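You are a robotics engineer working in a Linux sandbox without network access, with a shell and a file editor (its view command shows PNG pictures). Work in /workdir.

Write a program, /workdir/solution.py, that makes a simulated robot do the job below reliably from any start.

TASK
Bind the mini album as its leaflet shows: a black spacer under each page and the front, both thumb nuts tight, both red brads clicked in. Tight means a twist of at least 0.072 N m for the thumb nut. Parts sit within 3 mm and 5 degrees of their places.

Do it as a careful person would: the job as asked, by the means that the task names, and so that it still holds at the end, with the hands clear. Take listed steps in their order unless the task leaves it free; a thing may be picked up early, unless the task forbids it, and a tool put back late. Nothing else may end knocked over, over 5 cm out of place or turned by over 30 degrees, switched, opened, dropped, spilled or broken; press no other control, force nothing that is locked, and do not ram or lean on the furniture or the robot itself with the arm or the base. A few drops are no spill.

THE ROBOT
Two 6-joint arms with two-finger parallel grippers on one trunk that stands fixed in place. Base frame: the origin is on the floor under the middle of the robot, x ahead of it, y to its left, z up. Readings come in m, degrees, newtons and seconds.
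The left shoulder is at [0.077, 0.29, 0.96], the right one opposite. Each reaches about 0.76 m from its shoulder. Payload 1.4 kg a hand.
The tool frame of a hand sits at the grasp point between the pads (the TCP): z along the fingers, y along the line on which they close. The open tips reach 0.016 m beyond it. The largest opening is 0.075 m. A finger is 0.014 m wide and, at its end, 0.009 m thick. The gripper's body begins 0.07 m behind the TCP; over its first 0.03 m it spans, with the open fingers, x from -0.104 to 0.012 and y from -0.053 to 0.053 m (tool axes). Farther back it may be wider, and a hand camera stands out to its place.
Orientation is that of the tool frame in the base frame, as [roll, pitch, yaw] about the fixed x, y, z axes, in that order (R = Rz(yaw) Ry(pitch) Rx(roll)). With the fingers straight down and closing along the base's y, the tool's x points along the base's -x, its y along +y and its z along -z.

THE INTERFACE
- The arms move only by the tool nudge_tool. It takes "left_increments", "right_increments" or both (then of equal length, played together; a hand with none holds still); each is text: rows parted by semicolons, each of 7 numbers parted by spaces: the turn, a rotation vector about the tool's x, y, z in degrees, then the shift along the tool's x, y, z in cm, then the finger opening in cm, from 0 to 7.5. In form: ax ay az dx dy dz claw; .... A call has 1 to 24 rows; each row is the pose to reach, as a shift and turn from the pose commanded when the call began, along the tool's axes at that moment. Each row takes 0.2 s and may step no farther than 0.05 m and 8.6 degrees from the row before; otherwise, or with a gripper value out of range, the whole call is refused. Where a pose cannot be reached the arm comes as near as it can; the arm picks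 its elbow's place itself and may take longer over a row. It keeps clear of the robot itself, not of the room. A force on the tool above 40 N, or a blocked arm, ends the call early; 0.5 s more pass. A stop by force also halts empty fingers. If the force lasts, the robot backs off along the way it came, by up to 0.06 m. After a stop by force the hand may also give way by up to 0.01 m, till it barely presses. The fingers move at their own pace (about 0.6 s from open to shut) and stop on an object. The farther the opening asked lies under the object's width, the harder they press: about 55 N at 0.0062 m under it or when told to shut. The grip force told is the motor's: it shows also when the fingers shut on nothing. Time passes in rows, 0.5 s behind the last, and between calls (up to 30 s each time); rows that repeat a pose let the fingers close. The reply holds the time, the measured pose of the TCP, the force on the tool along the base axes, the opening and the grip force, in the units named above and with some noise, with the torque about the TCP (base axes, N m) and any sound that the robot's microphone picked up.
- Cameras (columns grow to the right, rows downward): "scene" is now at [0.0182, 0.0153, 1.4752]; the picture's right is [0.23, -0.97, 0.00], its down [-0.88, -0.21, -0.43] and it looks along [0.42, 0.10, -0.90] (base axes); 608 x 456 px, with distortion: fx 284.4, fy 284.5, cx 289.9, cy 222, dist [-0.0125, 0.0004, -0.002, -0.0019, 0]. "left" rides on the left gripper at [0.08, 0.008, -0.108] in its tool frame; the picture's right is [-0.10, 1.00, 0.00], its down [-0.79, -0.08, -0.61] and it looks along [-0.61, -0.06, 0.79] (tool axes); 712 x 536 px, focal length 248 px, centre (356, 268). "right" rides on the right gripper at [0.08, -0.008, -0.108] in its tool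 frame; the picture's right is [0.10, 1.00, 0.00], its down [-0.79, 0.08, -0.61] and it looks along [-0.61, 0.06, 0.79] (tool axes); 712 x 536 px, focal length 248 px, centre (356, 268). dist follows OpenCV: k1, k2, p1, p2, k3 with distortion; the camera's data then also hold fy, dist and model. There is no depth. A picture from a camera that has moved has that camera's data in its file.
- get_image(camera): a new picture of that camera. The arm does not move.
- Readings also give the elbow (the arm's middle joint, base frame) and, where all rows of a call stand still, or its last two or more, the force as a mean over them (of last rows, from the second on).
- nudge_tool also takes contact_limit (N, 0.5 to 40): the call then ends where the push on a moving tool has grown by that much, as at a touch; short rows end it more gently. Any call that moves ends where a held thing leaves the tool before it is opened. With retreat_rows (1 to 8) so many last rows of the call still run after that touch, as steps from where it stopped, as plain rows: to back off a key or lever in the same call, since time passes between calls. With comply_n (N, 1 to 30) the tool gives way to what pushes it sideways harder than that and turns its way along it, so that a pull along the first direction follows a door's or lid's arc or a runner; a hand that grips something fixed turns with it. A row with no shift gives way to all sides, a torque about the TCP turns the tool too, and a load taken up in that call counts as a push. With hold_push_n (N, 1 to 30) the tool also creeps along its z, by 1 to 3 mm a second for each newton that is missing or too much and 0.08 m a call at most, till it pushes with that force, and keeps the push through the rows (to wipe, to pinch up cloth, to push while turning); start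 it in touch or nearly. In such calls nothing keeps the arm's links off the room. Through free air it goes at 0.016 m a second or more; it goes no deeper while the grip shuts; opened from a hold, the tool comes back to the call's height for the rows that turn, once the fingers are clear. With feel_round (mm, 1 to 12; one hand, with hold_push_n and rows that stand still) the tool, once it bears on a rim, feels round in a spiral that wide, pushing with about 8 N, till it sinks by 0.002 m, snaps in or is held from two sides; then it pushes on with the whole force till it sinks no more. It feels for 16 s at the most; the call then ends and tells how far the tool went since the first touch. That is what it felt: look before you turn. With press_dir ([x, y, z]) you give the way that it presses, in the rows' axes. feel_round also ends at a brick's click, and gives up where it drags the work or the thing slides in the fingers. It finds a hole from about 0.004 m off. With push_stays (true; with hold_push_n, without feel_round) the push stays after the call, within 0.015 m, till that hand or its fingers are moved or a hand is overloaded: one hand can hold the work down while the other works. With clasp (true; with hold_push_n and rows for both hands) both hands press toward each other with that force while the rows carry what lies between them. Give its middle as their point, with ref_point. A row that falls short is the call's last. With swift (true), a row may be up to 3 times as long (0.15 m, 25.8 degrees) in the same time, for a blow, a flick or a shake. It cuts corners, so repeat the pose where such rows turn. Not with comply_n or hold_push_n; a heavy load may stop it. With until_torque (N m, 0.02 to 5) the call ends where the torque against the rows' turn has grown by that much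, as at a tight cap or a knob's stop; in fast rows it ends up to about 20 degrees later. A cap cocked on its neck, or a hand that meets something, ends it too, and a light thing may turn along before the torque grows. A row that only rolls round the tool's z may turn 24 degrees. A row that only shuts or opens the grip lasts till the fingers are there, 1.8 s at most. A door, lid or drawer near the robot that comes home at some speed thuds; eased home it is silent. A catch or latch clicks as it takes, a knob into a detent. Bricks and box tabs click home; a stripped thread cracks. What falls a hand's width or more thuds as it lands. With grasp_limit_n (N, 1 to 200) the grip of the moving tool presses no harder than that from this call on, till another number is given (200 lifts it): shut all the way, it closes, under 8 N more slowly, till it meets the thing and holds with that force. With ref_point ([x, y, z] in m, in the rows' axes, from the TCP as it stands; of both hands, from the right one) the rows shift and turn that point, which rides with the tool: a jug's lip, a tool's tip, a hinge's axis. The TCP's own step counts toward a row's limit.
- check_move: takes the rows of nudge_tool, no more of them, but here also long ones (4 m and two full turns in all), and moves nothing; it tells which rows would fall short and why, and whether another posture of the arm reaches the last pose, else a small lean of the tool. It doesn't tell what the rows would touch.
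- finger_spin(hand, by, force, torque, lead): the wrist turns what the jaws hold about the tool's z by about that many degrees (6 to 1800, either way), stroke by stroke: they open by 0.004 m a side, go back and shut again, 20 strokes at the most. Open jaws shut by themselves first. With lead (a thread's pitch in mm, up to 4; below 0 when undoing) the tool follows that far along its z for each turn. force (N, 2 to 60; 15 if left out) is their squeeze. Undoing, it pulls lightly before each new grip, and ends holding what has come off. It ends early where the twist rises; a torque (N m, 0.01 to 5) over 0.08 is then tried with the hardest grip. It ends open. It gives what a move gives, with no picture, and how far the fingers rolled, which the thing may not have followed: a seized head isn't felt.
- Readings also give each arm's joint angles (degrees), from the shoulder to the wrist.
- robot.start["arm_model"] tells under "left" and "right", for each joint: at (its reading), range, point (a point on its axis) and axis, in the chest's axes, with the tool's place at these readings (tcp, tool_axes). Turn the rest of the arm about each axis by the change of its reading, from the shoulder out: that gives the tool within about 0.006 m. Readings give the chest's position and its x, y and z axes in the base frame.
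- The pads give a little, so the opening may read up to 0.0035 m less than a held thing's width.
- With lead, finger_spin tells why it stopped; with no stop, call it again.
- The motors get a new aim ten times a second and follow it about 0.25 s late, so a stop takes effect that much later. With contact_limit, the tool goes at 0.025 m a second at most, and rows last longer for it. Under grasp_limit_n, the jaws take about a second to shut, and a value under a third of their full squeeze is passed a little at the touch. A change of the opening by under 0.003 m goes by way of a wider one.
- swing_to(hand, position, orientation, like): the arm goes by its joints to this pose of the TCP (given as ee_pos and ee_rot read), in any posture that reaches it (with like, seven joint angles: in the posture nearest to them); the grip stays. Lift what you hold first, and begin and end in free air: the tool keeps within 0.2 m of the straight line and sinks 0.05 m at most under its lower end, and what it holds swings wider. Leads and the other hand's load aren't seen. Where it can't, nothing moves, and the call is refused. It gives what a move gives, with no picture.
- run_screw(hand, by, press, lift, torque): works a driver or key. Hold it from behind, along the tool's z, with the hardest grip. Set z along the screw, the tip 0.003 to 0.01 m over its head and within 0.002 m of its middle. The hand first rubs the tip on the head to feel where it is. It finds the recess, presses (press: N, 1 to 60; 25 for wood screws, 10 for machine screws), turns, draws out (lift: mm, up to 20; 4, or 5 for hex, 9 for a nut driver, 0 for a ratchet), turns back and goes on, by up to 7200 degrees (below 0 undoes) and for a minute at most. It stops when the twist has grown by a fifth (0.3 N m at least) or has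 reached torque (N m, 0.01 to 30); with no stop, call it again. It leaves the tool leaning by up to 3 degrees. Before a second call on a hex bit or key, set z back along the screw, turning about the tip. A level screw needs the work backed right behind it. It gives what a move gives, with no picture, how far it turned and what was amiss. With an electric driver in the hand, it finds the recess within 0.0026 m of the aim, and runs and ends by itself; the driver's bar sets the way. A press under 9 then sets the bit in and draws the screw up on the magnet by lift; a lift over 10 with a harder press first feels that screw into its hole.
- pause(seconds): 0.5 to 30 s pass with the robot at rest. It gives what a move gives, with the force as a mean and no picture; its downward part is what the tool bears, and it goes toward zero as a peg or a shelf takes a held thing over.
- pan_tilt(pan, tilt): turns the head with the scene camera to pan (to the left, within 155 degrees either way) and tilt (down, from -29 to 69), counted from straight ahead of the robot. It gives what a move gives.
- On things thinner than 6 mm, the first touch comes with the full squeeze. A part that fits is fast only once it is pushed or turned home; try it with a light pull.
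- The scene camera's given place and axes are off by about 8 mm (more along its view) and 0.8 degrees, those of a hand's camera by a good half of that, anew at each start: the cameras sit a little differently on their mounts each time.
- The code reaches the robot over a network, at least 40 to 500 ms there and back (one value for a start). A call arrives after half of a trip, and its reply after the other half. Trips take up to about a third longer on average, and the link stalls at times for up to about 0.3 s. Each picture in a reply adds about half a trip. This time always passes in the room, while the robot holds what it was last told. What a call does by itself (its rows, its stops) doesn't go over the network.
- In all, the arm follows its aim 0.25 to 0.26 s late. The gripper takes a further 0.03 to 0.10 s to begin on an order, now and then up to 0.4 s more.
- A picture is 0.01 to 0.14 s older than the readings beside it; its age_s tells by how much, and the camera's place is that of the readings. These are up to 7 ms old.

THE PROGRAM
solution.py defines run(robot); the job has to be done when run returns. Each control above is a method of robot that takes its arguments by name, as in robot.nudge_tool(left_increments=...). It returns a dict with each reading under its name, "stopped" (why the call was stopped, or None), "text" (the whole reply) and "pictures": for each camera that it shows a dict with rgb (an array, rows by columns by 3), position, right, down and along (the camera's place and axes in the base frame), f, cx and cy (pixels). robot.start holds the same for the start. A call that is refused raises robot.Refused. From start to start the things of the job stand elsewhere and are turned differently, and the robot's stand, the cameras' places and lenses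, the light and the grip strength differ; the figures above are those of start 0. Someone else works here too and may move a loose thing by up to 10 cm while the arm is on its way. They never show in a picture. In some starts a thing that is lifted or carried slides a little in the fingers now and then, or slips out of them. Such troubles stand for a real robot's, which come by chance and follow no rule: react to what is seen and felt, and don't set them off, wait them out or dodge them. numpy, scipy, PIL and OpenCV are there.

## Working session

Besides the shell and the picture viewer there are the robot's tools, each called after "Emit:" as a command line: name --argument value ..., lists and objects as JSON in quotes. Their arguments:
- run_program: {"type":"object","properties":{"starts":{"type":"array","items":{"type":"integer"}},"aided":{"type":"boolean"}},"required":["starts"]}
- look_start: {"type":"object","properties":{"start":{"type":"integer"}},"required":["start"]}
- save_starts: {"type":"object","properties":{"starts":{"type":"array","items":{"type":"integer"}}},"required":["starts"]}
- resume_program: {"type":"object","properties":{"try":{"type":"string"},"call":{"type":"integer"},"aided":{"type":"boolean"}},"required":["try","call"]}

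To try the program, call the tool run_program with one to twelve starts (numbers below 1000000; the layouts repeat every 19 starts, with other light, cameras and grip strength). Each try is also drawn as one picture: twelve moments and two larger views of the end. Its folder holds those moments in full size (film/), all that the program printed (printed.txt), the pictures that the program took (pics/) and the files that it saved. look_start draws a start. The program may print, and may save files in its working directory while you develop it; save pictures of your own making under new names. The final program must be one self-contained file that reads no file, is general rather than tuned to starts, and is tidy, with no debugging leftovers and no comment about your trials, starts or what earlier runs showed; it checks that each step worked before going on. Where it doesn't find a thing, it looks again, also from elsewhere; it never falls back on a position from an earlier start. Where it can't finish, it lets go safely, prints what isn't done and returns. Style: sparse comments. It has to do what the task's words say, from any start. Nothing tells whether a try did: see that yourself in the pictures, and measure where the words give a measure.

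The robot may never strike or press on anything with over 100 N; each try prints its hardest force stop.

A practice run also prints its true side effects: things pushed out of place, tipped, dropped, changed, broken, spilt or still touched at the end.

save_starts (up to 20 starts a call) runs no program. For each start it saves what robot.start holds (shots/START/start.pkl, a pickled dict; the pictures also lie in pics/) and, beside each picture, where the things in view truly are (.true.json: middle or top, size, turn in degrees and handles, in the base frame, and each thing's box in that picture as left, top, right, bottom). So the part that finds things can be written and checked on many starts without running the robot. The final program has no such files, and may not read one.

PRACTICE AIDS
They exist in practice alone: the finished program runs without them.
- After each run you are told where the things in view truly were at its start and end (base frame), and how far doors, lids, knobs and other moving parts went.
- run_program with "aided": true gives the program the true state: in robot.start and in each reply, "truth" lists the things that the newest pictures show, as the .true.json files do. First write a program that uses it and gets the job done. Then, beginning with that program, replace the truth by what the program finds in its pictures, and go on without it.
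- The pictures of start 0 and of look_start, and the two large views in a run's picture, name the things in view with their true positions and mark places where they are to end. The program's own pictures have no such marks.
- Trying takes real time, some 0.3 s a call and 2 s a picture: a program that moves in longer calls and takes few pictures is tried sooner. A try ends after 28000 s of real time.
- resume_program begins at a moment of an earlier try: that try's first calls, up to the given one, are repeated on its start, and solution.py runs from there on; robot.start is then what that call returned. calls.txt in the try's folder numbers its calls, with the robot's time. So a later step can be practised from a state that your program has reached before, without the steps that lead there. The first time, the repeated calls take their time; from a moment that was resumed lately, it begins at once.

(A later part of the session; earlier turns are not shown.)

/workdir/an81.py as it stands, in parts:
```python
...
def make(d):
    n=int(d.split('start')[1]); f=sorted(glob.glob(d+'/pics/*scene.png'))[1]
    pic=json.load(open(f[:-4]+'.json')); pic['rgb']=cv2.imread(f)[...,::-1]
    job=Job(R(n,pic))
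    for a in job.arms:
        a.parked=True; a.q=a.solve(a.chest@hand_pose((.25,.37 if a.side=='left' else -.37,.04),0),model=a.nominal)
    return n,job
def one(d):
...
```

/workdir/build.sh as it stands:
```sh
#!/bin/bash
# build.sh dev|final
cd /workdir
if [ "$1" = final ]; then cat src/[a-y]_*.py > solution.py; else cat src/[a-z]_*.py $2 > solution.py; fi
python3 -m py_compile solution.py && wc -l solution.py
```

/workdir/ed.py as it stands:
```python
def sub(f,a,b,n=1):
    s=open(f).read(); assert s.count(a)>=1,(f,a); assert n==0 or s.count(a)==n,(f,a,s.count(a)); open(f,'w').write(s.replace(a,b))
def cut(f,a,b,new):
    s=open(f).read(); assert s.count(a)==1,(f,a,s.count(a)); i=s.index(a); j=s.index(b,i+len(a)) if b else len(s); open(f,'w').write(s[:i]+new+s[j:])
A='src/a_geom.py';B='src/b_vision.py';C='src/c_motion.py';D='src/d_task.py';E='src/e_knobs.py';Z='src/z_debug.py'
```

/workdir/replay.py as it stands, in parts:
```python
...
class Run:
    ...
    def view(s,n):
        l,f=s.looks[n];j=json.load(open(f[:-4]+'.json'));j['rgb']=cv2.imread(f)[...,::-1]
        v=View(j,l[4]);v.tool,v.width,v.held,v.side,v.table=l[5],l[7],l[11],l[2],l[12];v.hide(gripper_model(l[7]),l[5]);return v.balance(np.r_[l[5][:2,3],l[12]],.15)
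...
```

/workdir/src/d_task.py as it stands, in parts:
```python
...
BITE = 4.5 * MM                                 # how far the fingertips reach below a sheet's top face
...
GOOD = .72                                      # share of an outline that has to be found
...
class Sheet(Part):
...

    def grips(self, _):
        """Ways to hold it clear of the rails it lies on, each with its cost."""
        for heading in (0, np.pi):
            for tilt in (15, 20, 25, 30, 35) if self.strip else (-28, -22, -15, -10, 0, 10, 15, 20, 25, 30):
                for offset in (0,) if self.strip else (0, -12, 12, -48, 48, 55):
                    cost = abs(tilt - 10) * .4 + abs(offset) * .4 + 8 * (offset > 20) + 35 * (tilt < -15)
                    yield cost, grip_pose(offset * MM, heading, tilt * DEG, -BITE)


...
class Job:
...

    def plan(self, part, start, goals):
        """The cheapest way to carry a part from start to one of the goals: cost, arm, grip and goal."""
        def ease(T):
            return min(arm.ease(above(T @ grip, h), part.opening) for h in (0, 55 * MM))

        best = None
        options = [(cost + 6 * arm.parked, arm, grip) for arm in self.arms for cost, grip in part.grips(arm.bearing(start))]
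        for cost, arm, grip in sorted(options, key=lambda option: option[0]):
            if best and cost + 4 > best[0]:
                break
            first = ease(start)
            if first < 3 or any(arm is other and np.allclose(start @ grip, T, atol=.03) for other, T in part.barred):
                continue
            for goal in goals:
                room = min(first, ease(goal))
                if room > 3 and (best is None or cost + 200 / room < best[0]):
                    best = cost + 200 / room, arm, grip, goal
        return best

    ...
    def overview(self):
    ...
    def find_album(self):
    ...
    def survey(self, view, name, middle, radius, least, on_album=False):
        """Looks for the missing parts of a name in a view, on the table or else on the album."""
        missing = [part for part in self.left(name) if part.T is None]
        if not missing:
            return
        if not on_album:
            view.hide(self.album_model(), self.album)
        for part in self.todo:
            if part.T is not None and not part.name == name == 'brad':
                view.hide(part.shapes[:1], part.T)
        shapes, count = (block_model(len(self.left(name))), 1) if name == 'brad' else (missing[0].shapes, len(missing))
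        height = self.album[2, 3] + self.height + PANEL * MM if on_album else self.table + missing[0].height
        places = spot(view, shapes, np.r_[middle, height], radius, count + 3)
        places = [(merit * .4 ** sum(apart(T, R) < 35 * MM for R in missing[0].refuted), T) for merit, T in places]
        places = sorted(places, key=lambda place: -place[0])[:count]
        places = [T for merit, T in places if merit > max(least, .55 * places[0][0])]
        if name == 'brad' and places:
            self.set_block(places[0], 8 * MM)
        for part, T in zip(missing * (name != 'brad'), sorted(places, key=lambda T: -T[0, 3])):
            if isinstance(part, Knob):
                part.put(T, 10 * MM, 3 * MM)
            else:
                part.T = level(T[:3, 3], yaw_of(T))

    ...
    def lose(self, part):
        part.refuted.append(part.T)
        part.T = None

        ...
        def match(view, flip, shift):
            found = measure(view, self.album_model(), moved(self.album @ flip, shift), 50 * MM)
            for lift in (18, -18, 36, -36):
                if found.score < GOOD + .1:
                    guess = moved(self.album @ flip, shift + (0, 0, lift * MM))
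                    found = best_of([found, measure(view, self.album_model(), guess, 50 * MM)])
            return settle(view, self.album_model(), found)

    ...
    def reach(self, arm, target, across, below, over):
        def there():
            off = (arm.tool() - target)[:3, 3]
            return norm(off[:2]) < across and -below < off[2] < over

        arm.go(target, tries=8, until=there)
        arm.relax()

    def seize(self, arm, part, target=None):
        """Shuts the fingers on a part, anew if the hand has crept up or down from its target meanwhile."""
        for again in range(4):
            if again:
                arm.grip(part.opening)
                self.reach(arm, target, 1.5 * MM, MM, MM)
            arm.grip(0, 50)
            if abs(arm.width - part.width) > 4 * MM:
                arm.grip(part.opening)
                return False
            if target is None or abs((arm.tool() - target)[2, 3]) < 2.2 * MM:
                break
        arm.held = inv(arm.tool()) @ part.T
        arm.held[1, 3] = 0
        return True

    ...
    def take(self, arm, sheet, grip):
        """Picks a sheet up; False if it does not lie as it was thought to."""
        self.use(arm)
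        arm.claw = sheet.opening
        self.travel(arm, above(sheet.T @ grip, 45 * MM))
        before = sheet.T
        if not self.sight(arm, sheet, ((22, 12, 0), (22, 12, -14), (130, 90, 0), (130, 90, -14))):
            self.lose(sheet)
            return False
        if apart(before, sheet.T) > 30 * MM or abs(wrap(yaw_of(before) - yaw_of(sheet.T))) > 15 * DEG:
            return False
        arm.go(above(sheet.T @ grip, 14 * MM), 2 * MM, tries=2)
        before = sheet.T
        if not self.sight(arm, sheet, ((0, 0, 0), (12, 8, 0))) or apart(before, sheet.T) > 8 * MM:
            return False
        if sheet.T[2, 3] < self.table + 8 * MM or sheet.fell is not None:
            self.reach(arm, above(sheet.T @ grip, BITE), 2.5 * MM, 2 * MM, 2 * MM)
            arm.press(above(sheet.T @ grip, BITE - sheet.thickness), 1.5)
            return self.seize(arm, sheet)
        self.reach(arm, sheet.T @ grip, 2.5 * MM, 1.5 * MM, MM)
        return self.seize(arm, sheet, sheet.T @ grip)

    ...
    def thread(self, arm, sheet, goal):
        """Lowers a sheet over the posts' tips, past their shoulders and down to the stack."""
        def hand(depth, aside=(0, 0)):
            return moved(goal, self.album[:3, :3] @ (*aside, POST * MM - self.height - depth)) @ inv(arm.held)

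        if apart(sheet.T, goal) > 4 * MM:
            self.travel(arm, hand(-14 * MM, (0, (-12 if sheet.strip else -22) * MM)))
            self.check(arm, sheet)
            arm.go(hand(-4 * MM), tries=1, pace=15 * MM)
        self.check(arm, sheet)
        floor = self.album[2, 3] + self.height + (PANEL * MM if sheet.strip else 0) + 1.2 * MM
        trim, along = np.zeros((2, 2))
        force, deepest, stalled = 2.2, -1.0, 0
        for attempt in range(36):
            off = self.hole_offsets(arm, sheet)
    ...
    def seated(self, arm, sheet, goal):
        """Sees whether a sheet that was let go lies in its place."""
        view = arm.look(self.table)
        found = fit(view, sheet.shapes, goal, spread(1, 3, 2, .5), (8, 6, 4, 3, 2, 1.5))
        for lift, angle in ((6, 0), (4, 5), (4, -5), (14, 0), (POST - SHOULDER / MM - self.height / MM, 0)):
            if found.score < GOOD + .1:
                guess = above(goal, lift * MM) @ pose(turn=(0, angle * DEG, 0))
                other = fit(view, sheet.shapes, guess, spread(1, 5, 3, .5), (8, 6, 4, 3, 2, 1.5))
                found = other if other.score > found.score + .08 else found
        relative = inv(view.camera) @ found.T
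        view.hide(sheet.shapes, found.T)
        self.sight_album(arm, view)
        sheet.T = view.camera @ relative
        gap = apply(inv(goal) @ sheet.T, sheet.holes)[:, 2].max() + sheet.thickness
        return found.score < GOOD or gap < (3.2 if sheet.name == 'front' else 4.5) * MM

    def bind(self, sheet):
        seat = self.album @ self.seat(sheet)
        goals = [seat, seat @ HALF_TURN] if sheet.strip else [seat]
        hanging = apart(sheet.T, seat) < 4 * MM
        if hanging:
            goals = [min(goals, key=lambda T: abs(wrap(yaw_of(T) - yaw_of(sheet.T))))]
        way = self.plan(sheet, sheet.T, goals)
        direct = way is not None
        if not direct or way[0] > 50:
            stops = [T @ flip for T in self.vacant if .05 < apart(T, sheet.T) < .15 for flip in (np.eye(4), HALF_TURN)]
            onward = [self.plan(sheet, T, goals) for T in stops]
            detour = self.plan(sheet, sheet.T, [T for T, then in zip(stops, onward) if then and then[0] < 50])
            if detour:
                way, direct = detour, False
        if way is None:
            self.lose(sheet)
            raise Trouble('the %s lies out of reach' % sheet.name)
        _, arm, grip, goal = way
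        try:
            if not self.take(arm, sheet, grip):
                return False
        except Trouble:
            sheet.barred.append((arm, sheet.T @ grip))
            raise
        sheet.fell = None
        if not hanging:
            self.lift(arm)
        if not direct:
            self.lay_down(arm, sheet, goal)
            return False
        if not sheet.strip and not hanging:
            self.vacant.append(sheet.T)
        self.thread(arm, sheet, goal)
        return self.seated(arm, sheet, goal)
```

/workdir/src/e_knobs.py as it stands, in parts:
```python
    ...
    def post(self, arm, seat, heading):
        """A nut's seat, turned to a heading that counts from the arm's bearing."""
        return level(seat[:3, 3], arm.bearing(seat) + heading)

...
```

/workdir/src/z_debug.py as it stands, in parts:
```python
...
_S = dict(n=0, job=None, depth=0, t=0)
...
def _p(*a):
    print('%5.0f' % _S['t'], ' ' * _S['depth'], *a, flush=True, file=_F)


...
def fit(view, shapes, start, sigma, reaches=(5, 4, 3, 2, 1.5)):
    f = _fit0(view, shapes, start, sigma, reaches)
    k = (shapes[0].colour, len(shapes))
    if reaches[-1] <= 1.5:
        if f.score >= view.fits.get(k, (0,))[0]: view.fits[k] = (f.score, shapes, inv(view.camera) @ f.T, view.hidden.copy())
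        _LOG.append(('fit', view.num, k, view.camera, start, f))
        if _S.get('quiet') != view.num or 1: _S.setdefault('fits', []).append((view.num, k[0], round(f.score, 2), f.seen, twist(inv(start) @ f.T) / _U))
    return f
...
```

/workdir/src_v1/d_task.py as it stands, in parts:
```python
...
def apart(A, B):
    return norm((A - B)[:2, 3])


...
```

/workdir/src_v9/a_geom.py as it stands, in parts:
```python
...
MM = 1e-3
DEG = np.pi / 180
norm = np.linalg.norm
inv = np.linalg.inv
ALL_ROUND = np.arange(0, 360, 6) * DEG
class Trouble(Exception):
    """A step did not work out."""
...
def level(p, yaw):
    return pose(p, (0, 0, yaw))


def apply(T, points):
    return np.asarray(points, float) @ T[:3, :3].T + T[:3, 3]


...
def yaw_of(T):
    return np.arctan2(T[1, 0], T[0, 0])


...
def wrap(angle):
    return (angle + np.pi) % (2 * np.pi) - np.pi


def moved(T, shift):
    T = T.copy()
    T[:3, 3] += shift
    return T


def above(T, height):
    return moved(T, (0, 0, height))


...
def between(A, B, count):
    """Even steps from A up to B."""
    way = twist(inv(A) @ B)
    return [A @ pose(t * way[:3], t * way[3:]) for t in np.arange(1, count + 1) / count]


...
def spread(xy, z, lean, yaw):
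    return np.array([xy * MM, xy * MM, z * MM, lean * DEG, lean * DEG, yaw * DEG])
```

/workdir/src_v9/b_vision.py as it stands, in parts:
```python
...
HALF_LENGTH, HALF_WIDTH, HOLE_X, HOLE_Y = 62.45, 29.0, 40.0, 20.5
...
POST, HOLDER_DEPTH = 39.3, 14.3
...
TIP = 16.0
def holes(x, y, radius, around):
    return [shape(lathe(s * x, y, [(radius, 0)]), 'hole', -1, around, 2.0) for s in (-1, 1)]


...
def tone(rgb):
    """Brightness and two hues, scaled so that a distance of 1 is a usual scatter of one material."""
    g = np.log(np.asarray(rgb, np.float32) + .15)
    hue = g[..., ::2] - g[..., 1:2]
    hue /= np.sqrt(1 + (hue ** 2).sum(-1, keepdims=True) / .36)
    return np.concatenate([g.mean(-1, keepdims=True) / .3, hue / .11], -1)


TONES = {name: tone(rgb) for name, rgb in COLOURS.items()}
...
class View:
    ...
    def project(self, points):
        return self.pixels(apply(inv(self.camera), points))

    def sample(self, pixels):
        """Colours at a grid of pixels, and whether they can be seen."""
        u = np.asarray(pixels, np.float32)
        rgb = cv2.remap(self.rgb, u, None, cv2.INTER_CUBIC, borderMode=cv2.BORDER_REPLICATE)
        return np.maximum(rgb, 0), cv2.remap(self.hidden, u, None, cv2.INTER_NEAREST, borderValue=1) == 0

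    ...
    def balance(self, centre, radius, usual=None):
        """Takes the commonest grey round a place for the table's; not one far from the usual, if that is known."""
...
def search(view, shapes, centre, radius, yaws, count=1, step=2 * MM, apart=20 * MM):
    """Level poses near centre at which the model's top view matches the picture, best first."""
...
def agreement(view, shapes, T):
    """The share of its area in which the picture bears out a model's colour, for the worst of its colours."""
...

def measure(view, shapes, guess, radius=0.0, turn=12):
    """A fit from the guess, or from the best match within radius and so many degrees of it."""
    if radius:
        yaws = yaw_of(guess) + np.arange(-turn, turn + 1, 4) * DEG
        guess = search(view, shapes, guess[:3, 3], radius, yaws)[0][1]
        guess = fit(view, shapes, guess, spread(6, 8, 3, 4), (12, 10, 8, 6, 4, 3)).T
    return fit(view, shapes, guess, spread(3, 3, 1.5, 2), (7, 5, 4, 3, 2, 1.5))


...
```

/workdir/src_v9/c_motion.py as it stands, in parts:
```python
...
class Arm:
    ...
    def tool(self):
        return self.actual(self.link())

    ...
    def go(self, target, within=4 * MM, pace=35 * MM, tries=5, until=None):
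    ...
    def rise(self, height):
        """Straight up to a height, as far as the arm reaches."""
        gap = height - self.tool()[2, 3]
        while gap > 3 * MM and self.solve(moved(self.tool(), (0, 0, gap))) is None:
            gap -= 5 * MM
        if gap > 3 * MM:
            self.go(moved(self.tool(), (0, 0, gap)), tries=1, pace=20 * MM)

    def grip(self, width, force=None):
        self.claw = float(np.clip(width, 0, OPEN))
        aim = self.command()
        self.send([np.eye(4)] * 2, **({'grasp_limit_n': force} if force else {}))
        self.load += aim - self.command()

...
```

```bash
cd /workdir && cat > an82.py <<'E'
from an81 import *
import an81,lib
g=Job.find_album.__globals__
def ring(view,shapes,T):
    lo,hi=shapes[0].points.min(0),shapes[0].points.max(0)
    pts=[]
    for m in (.012,.022):
        t=np.linspace(0,1,12)[:,None]
        c=np.array([[lo[0]-m,lo[1]-m],[hi[0]+m,lo[1]-m],[hi[0]+m,hi[1]+m],[lo[0]-m,hi[1]+m]])
        pts+=[c[i]*(1-t)+c[(i+1)%4]*t for i in range(4)]
    pts=np.vstack(pts); pts=np.c_[pts,0*pts[:,0]]
    rgb,seen=view.sample(view.project(apply(T,pts))[None])
    return np.mean(norm((tone(rgb[seen])-TONES['table'])*(.7,1,1),axis=-1)<.8) if seen.any() else 0
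def spot(view, shapes, centre, radius, count):
    size = np.ptp(shapes[0].points, axis=0)
    lift = shapes[0].points[:, 2].max() / 2
    yaws, step = (np.arange(0, 360, 9) * DEG, 3 * MM) if size[0] > 1.5 * size[1] else ([0], 2 * MM)
    places = []
    for k,(score, T) in enumerate(search(view, shapes, centre + (0, 0, lift), radius, yaws, count+(16 if shapes[0].colour=='cream' else 0), step, 34 * MM)):
        found = fit(view, shapes, moved(T, (0, 0, -lift)), spread(5, 2, .3, 5), (5, 4, 3, 2, 1.5))
        a=agreement(view, shapes, found.T)
        places.append((score * found.score * (.15 + a), found.T))
        if shapes[0].colour in sys.argv[2]: print(shapes[0].colour,k,np.round(found.T[:2,3],2),'s %.2f f %.2f a %.2f merit %.3f ring %.2f'%(score,found.score,a,places[-1][0],ring(view,shapes,found.T)))
    return places
g['spot']=spot
print(one('runs/'+sys.argv[1]))
E
python3 an82.py 020_start44 cream,brass; python3 an82.py 020_start51 brass;  python3 an82.py 018_start38 brass
```

```text
cream 0 [0.79 0.11] s 0.32 f 0.56 a 0.99 merit 0.201 ring 0.02
cream 1 [0.61 0.26] s 0.30 f 0.63 a 0.93 merit 0.207 ring 0.14
cream 2 [0.64 0.3 ] s 0.30 f 0.61 a 0.99 merit 0.212 ring 0.04
cream 3 [0.75 0.13] s 0.29 f 0.62 a 0.97 merit 0.204 ring 0.02
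cream 4 [0.77 0.17] s 0.29 f 0.61 a 1.00 merit 0.206 ring 0.10
cream 5 [0.79 0.14] s 0.27 f 0.31 a 0.97 merit 0.094 ring 0.08
cream 6 [0.69 0.3 ] s 0.27 f 0.46 a 0.98 merit 0.141 ring 0.08
cream 7 [0.54 0.22] s 0.27 f 0.27 a 0.95 merit 0.080 ring 0.34
cream 8 [0.62 0.31] s 0.26 f 0.66 a 0.94 merit 0.189 ring 0.07
cream 9 [ 0.8  -0.13] s 0.26 f 0.22 a 1.00 merit 0.065 ring 0.64
cream 10 [0.73 0.15] s 0.26 f 0.34 a 0.93 merit 0.095 ring 0.04
cream 11 [0.58 0.28] s 0.25 f 0.49 a 0.95 merit 0.135 ring 0.03
cream 12 [ 0.5  -0.15] s 0.25 f 0.53 a 0.97 merit 0.148 ring 0.81
cream 13 [0.65 0.27] s 0.24 f 0.54 a 0.98 merit 0.151 ring 0.06
cream 14 [0.75 0.2 ] s 0.24 f 0.56 a 1.00 merit 0.157 ring 0.07
cream 15 [ 0.81 -0.1 ] s 0.24 f 0.31 a 0.99 merit 0.084 ring 0.48
cream 16 [0.77 0.04] s 0.24 f 0.40 a 0.86 merit 0.097 ring 0.41
cream 17 [0.77 0.09] s 0.24 f 0.44 a 0.99 merit 0.119 ring 0.07
cream 18 [0.72 0.12] s 0.24 f 0.42 a 0.95 merit 0.110 ring 0.04
cream 19 [ 0.8  -0.06] s 0.23 f 0.22 a 1.00 merit 0.059 ring 0.38
brass 0 [0.61 0.01] s 0.27 f 1.00 a 0.84 merit 0.270 ring 0.88
brass 1 [ 0.59 -0.06] s 0.27 f 1.00 a 0.89 merit 0.284 ring 0.93
brass 2 [ 0.52 -0.19] s 0.19 f 0.91 a 0.33 merit 0.080 ring 0.21
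brass 3 [0.55 0.26] s 0.18 f 1.00 a 0.71 merit 0.155 ring 0.02
brass 4 [0.55 0.21] s 0.16 f 0.86 a 0.70 merit 0.116 ring 0.03
('020_start44', ['cream off 422 at [0.64 0.31]'])
brass 0 [ 0.65 -0.16] s 0.29 f 1.00 a 0.96 merit 0.317 ring 0.96
brass 1 [ 0.58 -0.11] s 0.20 f 1.00 a 0.55 merit 0.143 ring 1.00
brass 2 [0.43 0.1 ] s 0.12 f 0.33 a 0.93 merit 0.042 ring 0.39
brass 3 [0.26 0.17] s 0.12 f 0.27 a 0.21 merit 0.011 ring 0.41
brass 4 [0.55 0.02] s 0.11 f 0.20 a 0.38 merit 0.011 ring 0.33
('020_start51', ['nut MISSING'])
brass 0 [ 0.57 -0.04] s 0.30 f 1.00 a 0.91 merit 0.315 ring 0.97
brass 1 [ 0.67 -0.14] s 0.21 f 1.00 a 0.67 merit 0.172 ring 0.97
brass 2 [0.41 0.14] s 0.12 f 0.22 a 1.00 merit 0.030 ring 0.44
brass 3 [ 0.64 -0.03] s 0.11 f 0.44 a 0.76 merit 0.046 ring 0.66
brass 4 [ 0.54 -0.17] s 0.11 f 0.75 a 0.77 merit 0.078 ring 0.07
('018_start38', ['nut MISSING'])
```

```bash
cd /workdir && cat > an83.py <<'E'
from an81 import *
ims=[]
for d in sorted(glob.glob('runs/020*')+glob.glob('runs/018*'))[::2]:
    n,job=make(d); v=job.overview().balance(np.array([.42,0,.76]),.25)
    A=level((.377,-.026,.745),-45*DEG)
    x,y=np.meshgrid(np.arange(-.42,.42,.002),np.arange(.45,-.12,-.002))
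    rgb,seen=v.sample(v.project(apply(A,np.dstack([x,y,0*x]))))
    im=np.clip(rgb[...,::-1]*125,0,255).astype('u1').copy()
    for Y in (.25,.3): im[int((.45-Y)/.002),::3]=(0,0,255)
    ims.append(im)
cv2.imwrite('v/a.png',np.vstack([np.hstack(ims[i:i+4]) for i in range(0,12,4)]))
E
python3 an83.py
```

```text
(no output)
```

View /workdir/v/a.png

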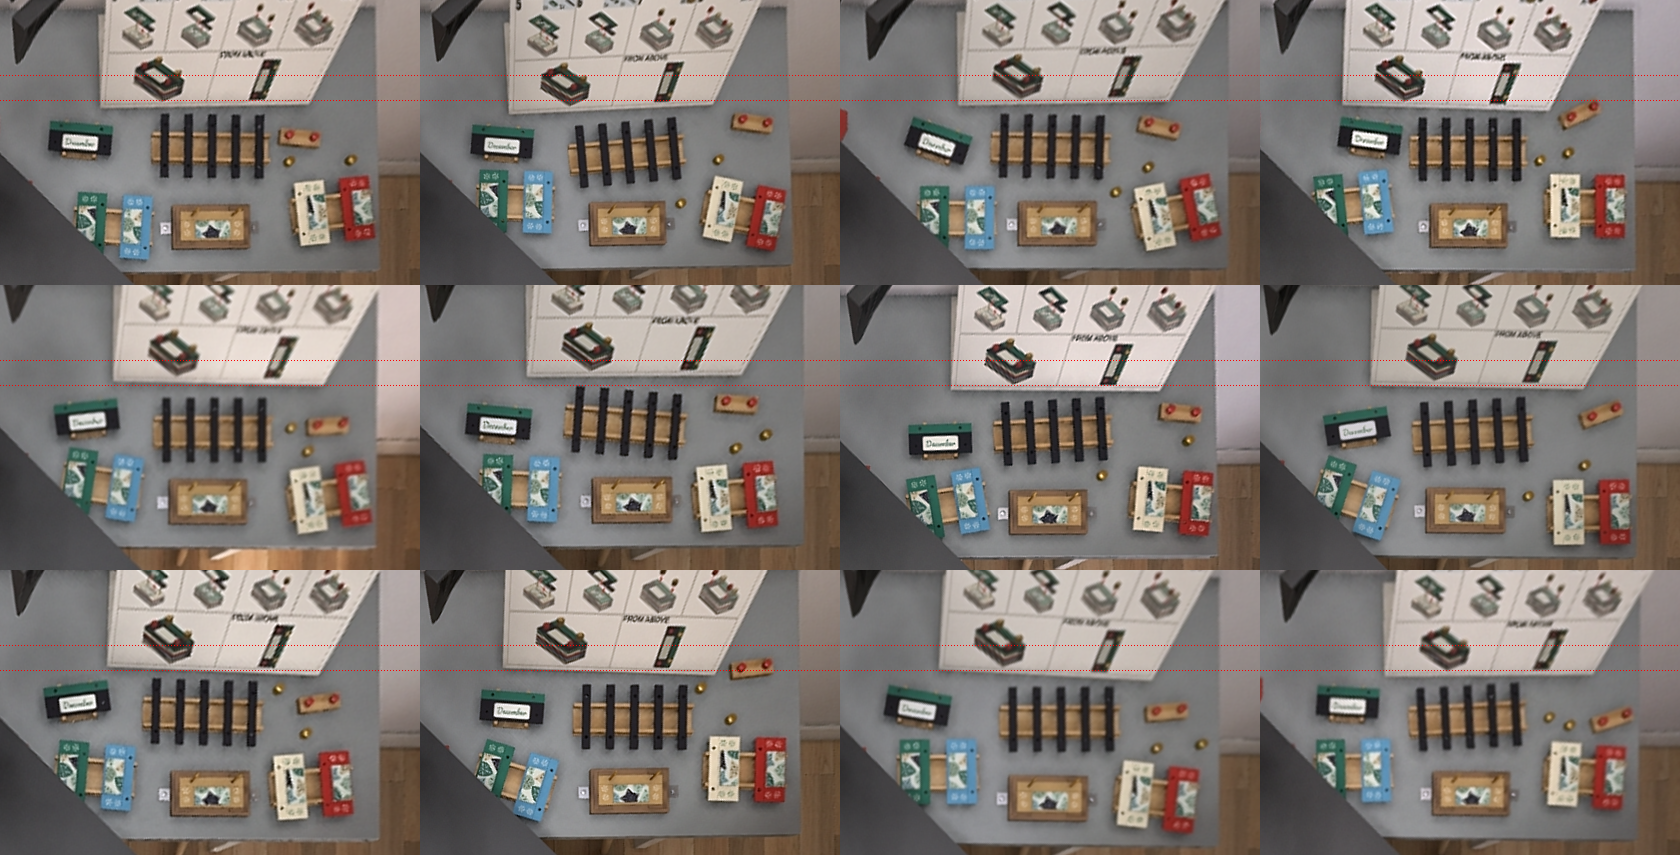

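```bash
cd /workdir && cat > p7.py <<'E'
from ed import *
cut(B,'def spot(','def measure(','''def table_round(view, shapes, T):
    """Near 1 where bare table shows round a thing, as it does not round a picture of it."""
    way = np.c_[np.cos(ALL_ROUND), np.sin(ALL_ROUND), 0 * ALL_ROUND]
    ring = way / abs(way).max(1)[:, None] * (np.ptp(shapes[0].points, axis=0) / 2 + 14 * MM)
    rgb, seen = view.sample(view.project(apply(T, ring))[None])
    grey = norm((tone(rgb[seen]) - TONES['table']) * (.7, 1, 1), axis=-1) < .8
    return np.clip((grey.sum() + 1) / (seen.sum() + 1) / .4, .15, 1)


def spot(view, shapes, centre, radius, count, on_table):
    """Places where a thing may lie, each with its merit."""
    size = np.ptp(shapes[0].points, axis=0)
    lift = shapes[0].points[:, 2].max() / 2
    yaws, step = (np.arange(0, 360, 9) * DEG, 3 * MM) if size[0] > 1.5 * size[1] else ([0], 2 * MM)
    matches = search(view, shapes, centre + (0, 0, lift), radius, yaws, 8 * count, step, 34 * MM)
    matches = [(score * (table_round(view, shapes, T) if on_table else 1), T) for score, T in matches]
    places = []
    for score, T in sorted(matches, key=lambda match: -match[0])[:count]:
        found = fit(view, shapes, moved(T, (0, 0, -lift)), spread(5, 2, .3, 5), (5, 4, 3, 2, 1.5))
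        places.append((score * found.score * (.15 + agreement(view, shapes, found.T)), found.T))
    return places


''')
sub(D,"radius, count + 3)","radius, count + 3, not on_album)")
sub(D,"places if merit > max(least, .55 * places[0][0])]","places if merit > max(least, .4 * places[0][0])]")
sub(D,"for offset in (0,) if self.strip else","for offset in (0, -22, 22, -40, 40) if self.strip else")
sub(D,"cost = abs(tilt - 10) * .4 + abs(offset) * .4 + 8 * (offset > 20) + 35 * (tilt < -15)",
      "cost = abs(tilt - 10) * .4 + abs(offset) * (1.5 if self.strip else .4) + 8 * (offset > 20) + 35 * (tilt < -15)")
sub(D,'''    def plan(self, part, start, goals):''','''    def fouls(self, part, hand):
        """Whether an open finger would come down on a post."""
        column = np.array([(s * HOLE_X, HOLE_Y, z) for s in (-1, 1) for z in np.linspace(0, POST, 10)]) * MM
        x, y, z = apply(inv(hand) @ self.album, column).T
        up = TIP * MM - z
        beside = (abs(y) > part.width / 2 - 3 * MM) & (abs(y) < part.opening / 2 + 8 * MM + .2 * up)
        return np.any(beside & (up > -2 * MM) & (x < 12 * MM) & (x > -12 * MM - .8 * up))

    def plan(self, part, start, goals):''')
sub(D,'''            first = ease(start)
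            if first < 3 or any(arm is other and np.allclose(start @ grip, T, atol=.03) for other, T in part.barred):
                continue
''','''            barred = any(arm is other and np.allclose(start @ grip, T, atol=.03) for other, T in part.barred)
            first = -1 if barred or self.fouls(part, start @ grip) else ease(start)
            if first < 3:
                continue
''')
sub(D,'''            self.reach(arm, above(sheet.T @ grip, BITE), 2.5 * MM, 2 * MM, 2 * MM)
''','''            self.reach(arm, above(sheet.T @ grip, BITE), 2.5 * MM, 2 * MM, 2 * MM)
            if (arm.tool() - sheet.T @ grip)[2, 3] > BITE + 8 * MM:
                raise Trouble('something is in the way of the fingers')
''')
cut(D,'''        try:
            if not self.take(arm, sheet, grip):''','''        sheet.fell = None''','''        try:
            if not self.take(arm, sheet, grip):
                return hanging and sheet.T is not None and self.seated(arm, sheet, goal)
        except Trouble:
            sheet.barred.append((arm, sheet.T @ grip))
            if arm.reply['stopped']:
                self.lose(sheet)
            raise
''')
E
python3 p7.py && python3 lint.py; cat an70.py | head -30; time python3 an81.py
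```

```text
unused globals ['_time']
unknown attrs {'score', 'seen'}
unused methods {'__getattr__'} unused attrs set()
from lib import *
import multiprocessing as mp
def one(a):
    s,seed=a
    class R: start=pickle.load(open('shots/%d/start.pkl'%s,'rb'))
    job=Job(R);rng=np.random.default_rng(seed+100*s)
    sh=rng.normal(size=3)*(5,5,10)*MM
    for arm in job.arms:
        arm.errors[:6]=rng.normal(size=6)*np.array([.7,.7,.7,2,2,2])*DEG;arm.errors[6:9]=np.array([0,-.8,-1])*DEG;arm.errors[9:12]=sh+rng.normal(size=3)*3*MM
    job.album=level(np.array((.377,-.026,.76))+sh,-45*DEG)
    th=json.load(open('shots/%d/pics/000_scene.true.json'%s));th=th['things'] if isinstance(th,dict) else th
    for side in ('left','right'):
        t=json.load(open('shots/%d/pics/000_%s.true.json'%(s,side)));t=t['things'] if isinstance(t,dict) else t
        th+=[x for x in t if not any(np.allclose(x['centre'],y['centre'],atol=.004) and x['name']==y['name'] for y in th)]
    P=[level(np.r_[t['centre'][:2],.76]+sh,t['yaw']*DEG) for t in th if t['name']=='album page']
    near=sorted([T for T in P if T[0,3]<.4],key=lambda T:-T[0,3]);far=[T for T in P if T[0,3]>.4]
    F=[level(np.r_[t['centre'][:2],.761]+sh,t['yaw']*DEG) for t in th if t['name']=='album front']
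    out=[];job.vacant=[]
    for T,sheet,h in [(T,job.todo[1],10) for T in far]+[(T,job.todo[1],h) for T,h in zip(near,(4,22))]+[(T,job.todo[9],28) for T in F]:
        job.height=h*MM;goals=[job.album@job.seat(sheet)]
        way=job.plan(sheet,T,goals);txt='%s%.0f'%(way[1].side[0],way[0]) if way else '--'
        if not way or way[0]>50:
            stops=[V@flip for V in job.vacant if .05<apart(V,T)<.15 for flip in (np.eye(4),HALF_TURN)]
            onward=[job.plan(sheet,V,goals) for V in stops]
            d=job.plan(sheet,T,[V for V,then in zip(stops,onward) if then and then[0]<50])
            txt+='>%s%.0f/%.0f'%(d[1].side[0],d[0],-np.degrees(np.arcsin(d[2][2,0]))) if d else '>NONE'
        job.vacant.append(T);out.append(txt)
    return s,len(near),out
if __name__=='__main__':
    with mp.Pool(2) as p:
48
real	5m38.816s
user	11m4.230s
sys	0m1.176s
```

```bash
cd /workdir && cat > p8.py <<'E'
from ed import *
sub(D,'''        gap = apply(inv(goal) @ sheet.T, sheet.holes)[:, 2].max() + sheet.thickness
        return found.score < GOOD or gap < (3.2 if sheet.name == 'front' else 4.5) * MM
''','''        return found.score < GOOD or sheet.lies_at(goal)
''')
sub(D,'''    def grips(self, _):''','''    def hangs_over(self, goal):
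        return norm(apply(inv(goal) @ self.T, self.holes)[:, :2] - self.holes[:, :2], axis=1).max() < 5 * MM

    def lies_at(self, goal):
        gap = apply(inv(goal) @ self.T, self.holes)[:, 2].max() + self.thickness
        return gap < (3.2 if self.name == 'front' else 4.5) * MM

    def grips(self, _):''')
sub(D,'''        hanging = apart(sheet.T, seat) < 4 * MM
        if hanging:
            goals = [min(goals, key=lambda T: abs(wrap(yaw_of(T) - yaw_of(sheet.T))))]
        way = self.plan(sheet, sheet.T, goals)
''','''        hanging = [goal for goal in goals if sheet.hangs_over(goal)]
        if hanging and sheet.lies_at(hanging[0]):
            return True
        way = self.plan(sheet, sheet.T, hanging or goals)
''')
sub(D,"return hanging and sheet.T is not None and self.seated(arm, sheet, goal)","return False")
sub(D,"if not direct or way[0] > 50:","if not direct or way[0] > 50 and sheet.fell is None and not hanging:")
sub(D,"        if apart(sheet.T, goal) > 4 * MM:\n            self.travel","        if not sheet.hangs_over(goal):\n            self.travel")
sub(D,'''        if not hanging:
            self.lift(arm)
''','''        if not sheet.hangs_over(goal):
            self.lift(arm)
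''')
E
python3 p8.py; sed -n '/    def bind/,$p' src/d_task.py; cat > x4.py <<'E'

def _patch(job, start):
    _S['cap'] = 900
    rng = np.random.default_rng(int(abs(start['left_ee_pos'][0]) * 1e4 + abs(start['right_ee_pos'][1]) * 1e5))
    job.todo = job.todo[:4]
    thread0 = job.thread
    def thread(arm, sheet, goal):
        if getattr(sheet, 'dropped', False): return thread0(arm, sheet, goal)
        sheet.dropped = True
        arm.rise(job.album[2, 3] + 68 * MM)
        end = moved(goal, job.album[:3, :3] @ (0, (-12 if sheet.strip else -22) * MM, 0)) @ inv(arm.held); end[2, 3] = arm.tool()[2, 3]
        k = rng.integers(6, 19); arm.go(between(arm.tool(), end, 20)[k], tries=1)
        arm.grip(sheet.width + 12 * MM); arm.grip(0)
        print('DROP', sheet.name, k, _S['t']); _p('==== DROP', sheet.name, k)
        raise Trouble('dropped')
    job.thread = thread
    fit0 = job.fit_part
    def fit_part(part):
        fit0(part); print('ok', part.name, _S['t'])
    job.fit_part = fit_part
    _S['watch'] = ('album back',)
E
python3 lint.py; ./build.sh dev x4.py
```

```text
    def bind(self, sheet):
        seat = self.album @ self.seat(sheet)
        goals = [seat, seat @ HALF_TURN] if sheet.strip else [seat]
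        hanging = [goal for goal in goals if sheet.hangs_over(goal)]
        if hanging and sheet.lies_at(hanging[0]):
            return True
        way = self.plan(sheet, sheet.T, hanging or goals)
        direct = way is not None
        if not direct or way[0] > 50 and sheet.fell is None and not hanging:
            stops = [T @ flip for T in self.vacant if .05 < apart(T, sheet.T) < .15 for flip in (np.eye(4), HALF_TURN)]
            onward = [self.plan(sheet, T, goals) for T in stops]
            detour = self.plan(sheet, sheet.T, [T for T, then in zip(stops, onward) if then and then[0] < 50])
            if detour:
                way, direct = detour, False
        if way is None:
            self.lose(sheet)
            raise Trouble('the %s lies out of reach' % sheet.name)
        _, arm, grip, goal = way
        try:
            if not self.take(arm, sheet, grip):
                return False
        except Trouble:
            sheet.barred.append((arm, sheet.T @ grip))
            if arm.reply['stopped']:
                self.lose(sheet)
            raise
        sheet.fell = None
        if not sheet.hangs_over(goal):
            self.lift(arm)
        if not direct:
            self.lay_down(arm, sheet, goal)
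            return False
        if not sheet.strip and not hanging:
            self.vacant.append(sheet.T)
        self.thread(arm, sheet, goal)
        return self.seated(arm, sheet, goal)
unused globals ['_time']
unknown attrs {'score', 'seen'}
unused methods {'__getattr__'} unused attrs set()
1892 solution.py
```

```bash
cd /workdir && python3 - <<'E'
from ed import *
sub(D,'''        sheet.fell = None
        if not sheet.hangs_over(goal):
''','''        if direct and not (sheet.strip or hanging) and sheet.fell is None:
            self.vacant.append(sheet.T)
        sheet.fell = None
        if not sheet.hangs_over(goal):
''')
sub(D,'''        if not sheet.strip and not hanging:
            self.vacant.append(sheet.T)
''','')
E
./build.sh dev x4.py; df -h /workdir | tail -1; rm -rf runs/015*/pics runs/016*/pics
```

```text
1892 solution.py
/dev/vda        252G  6.2G   75G   8% /
```

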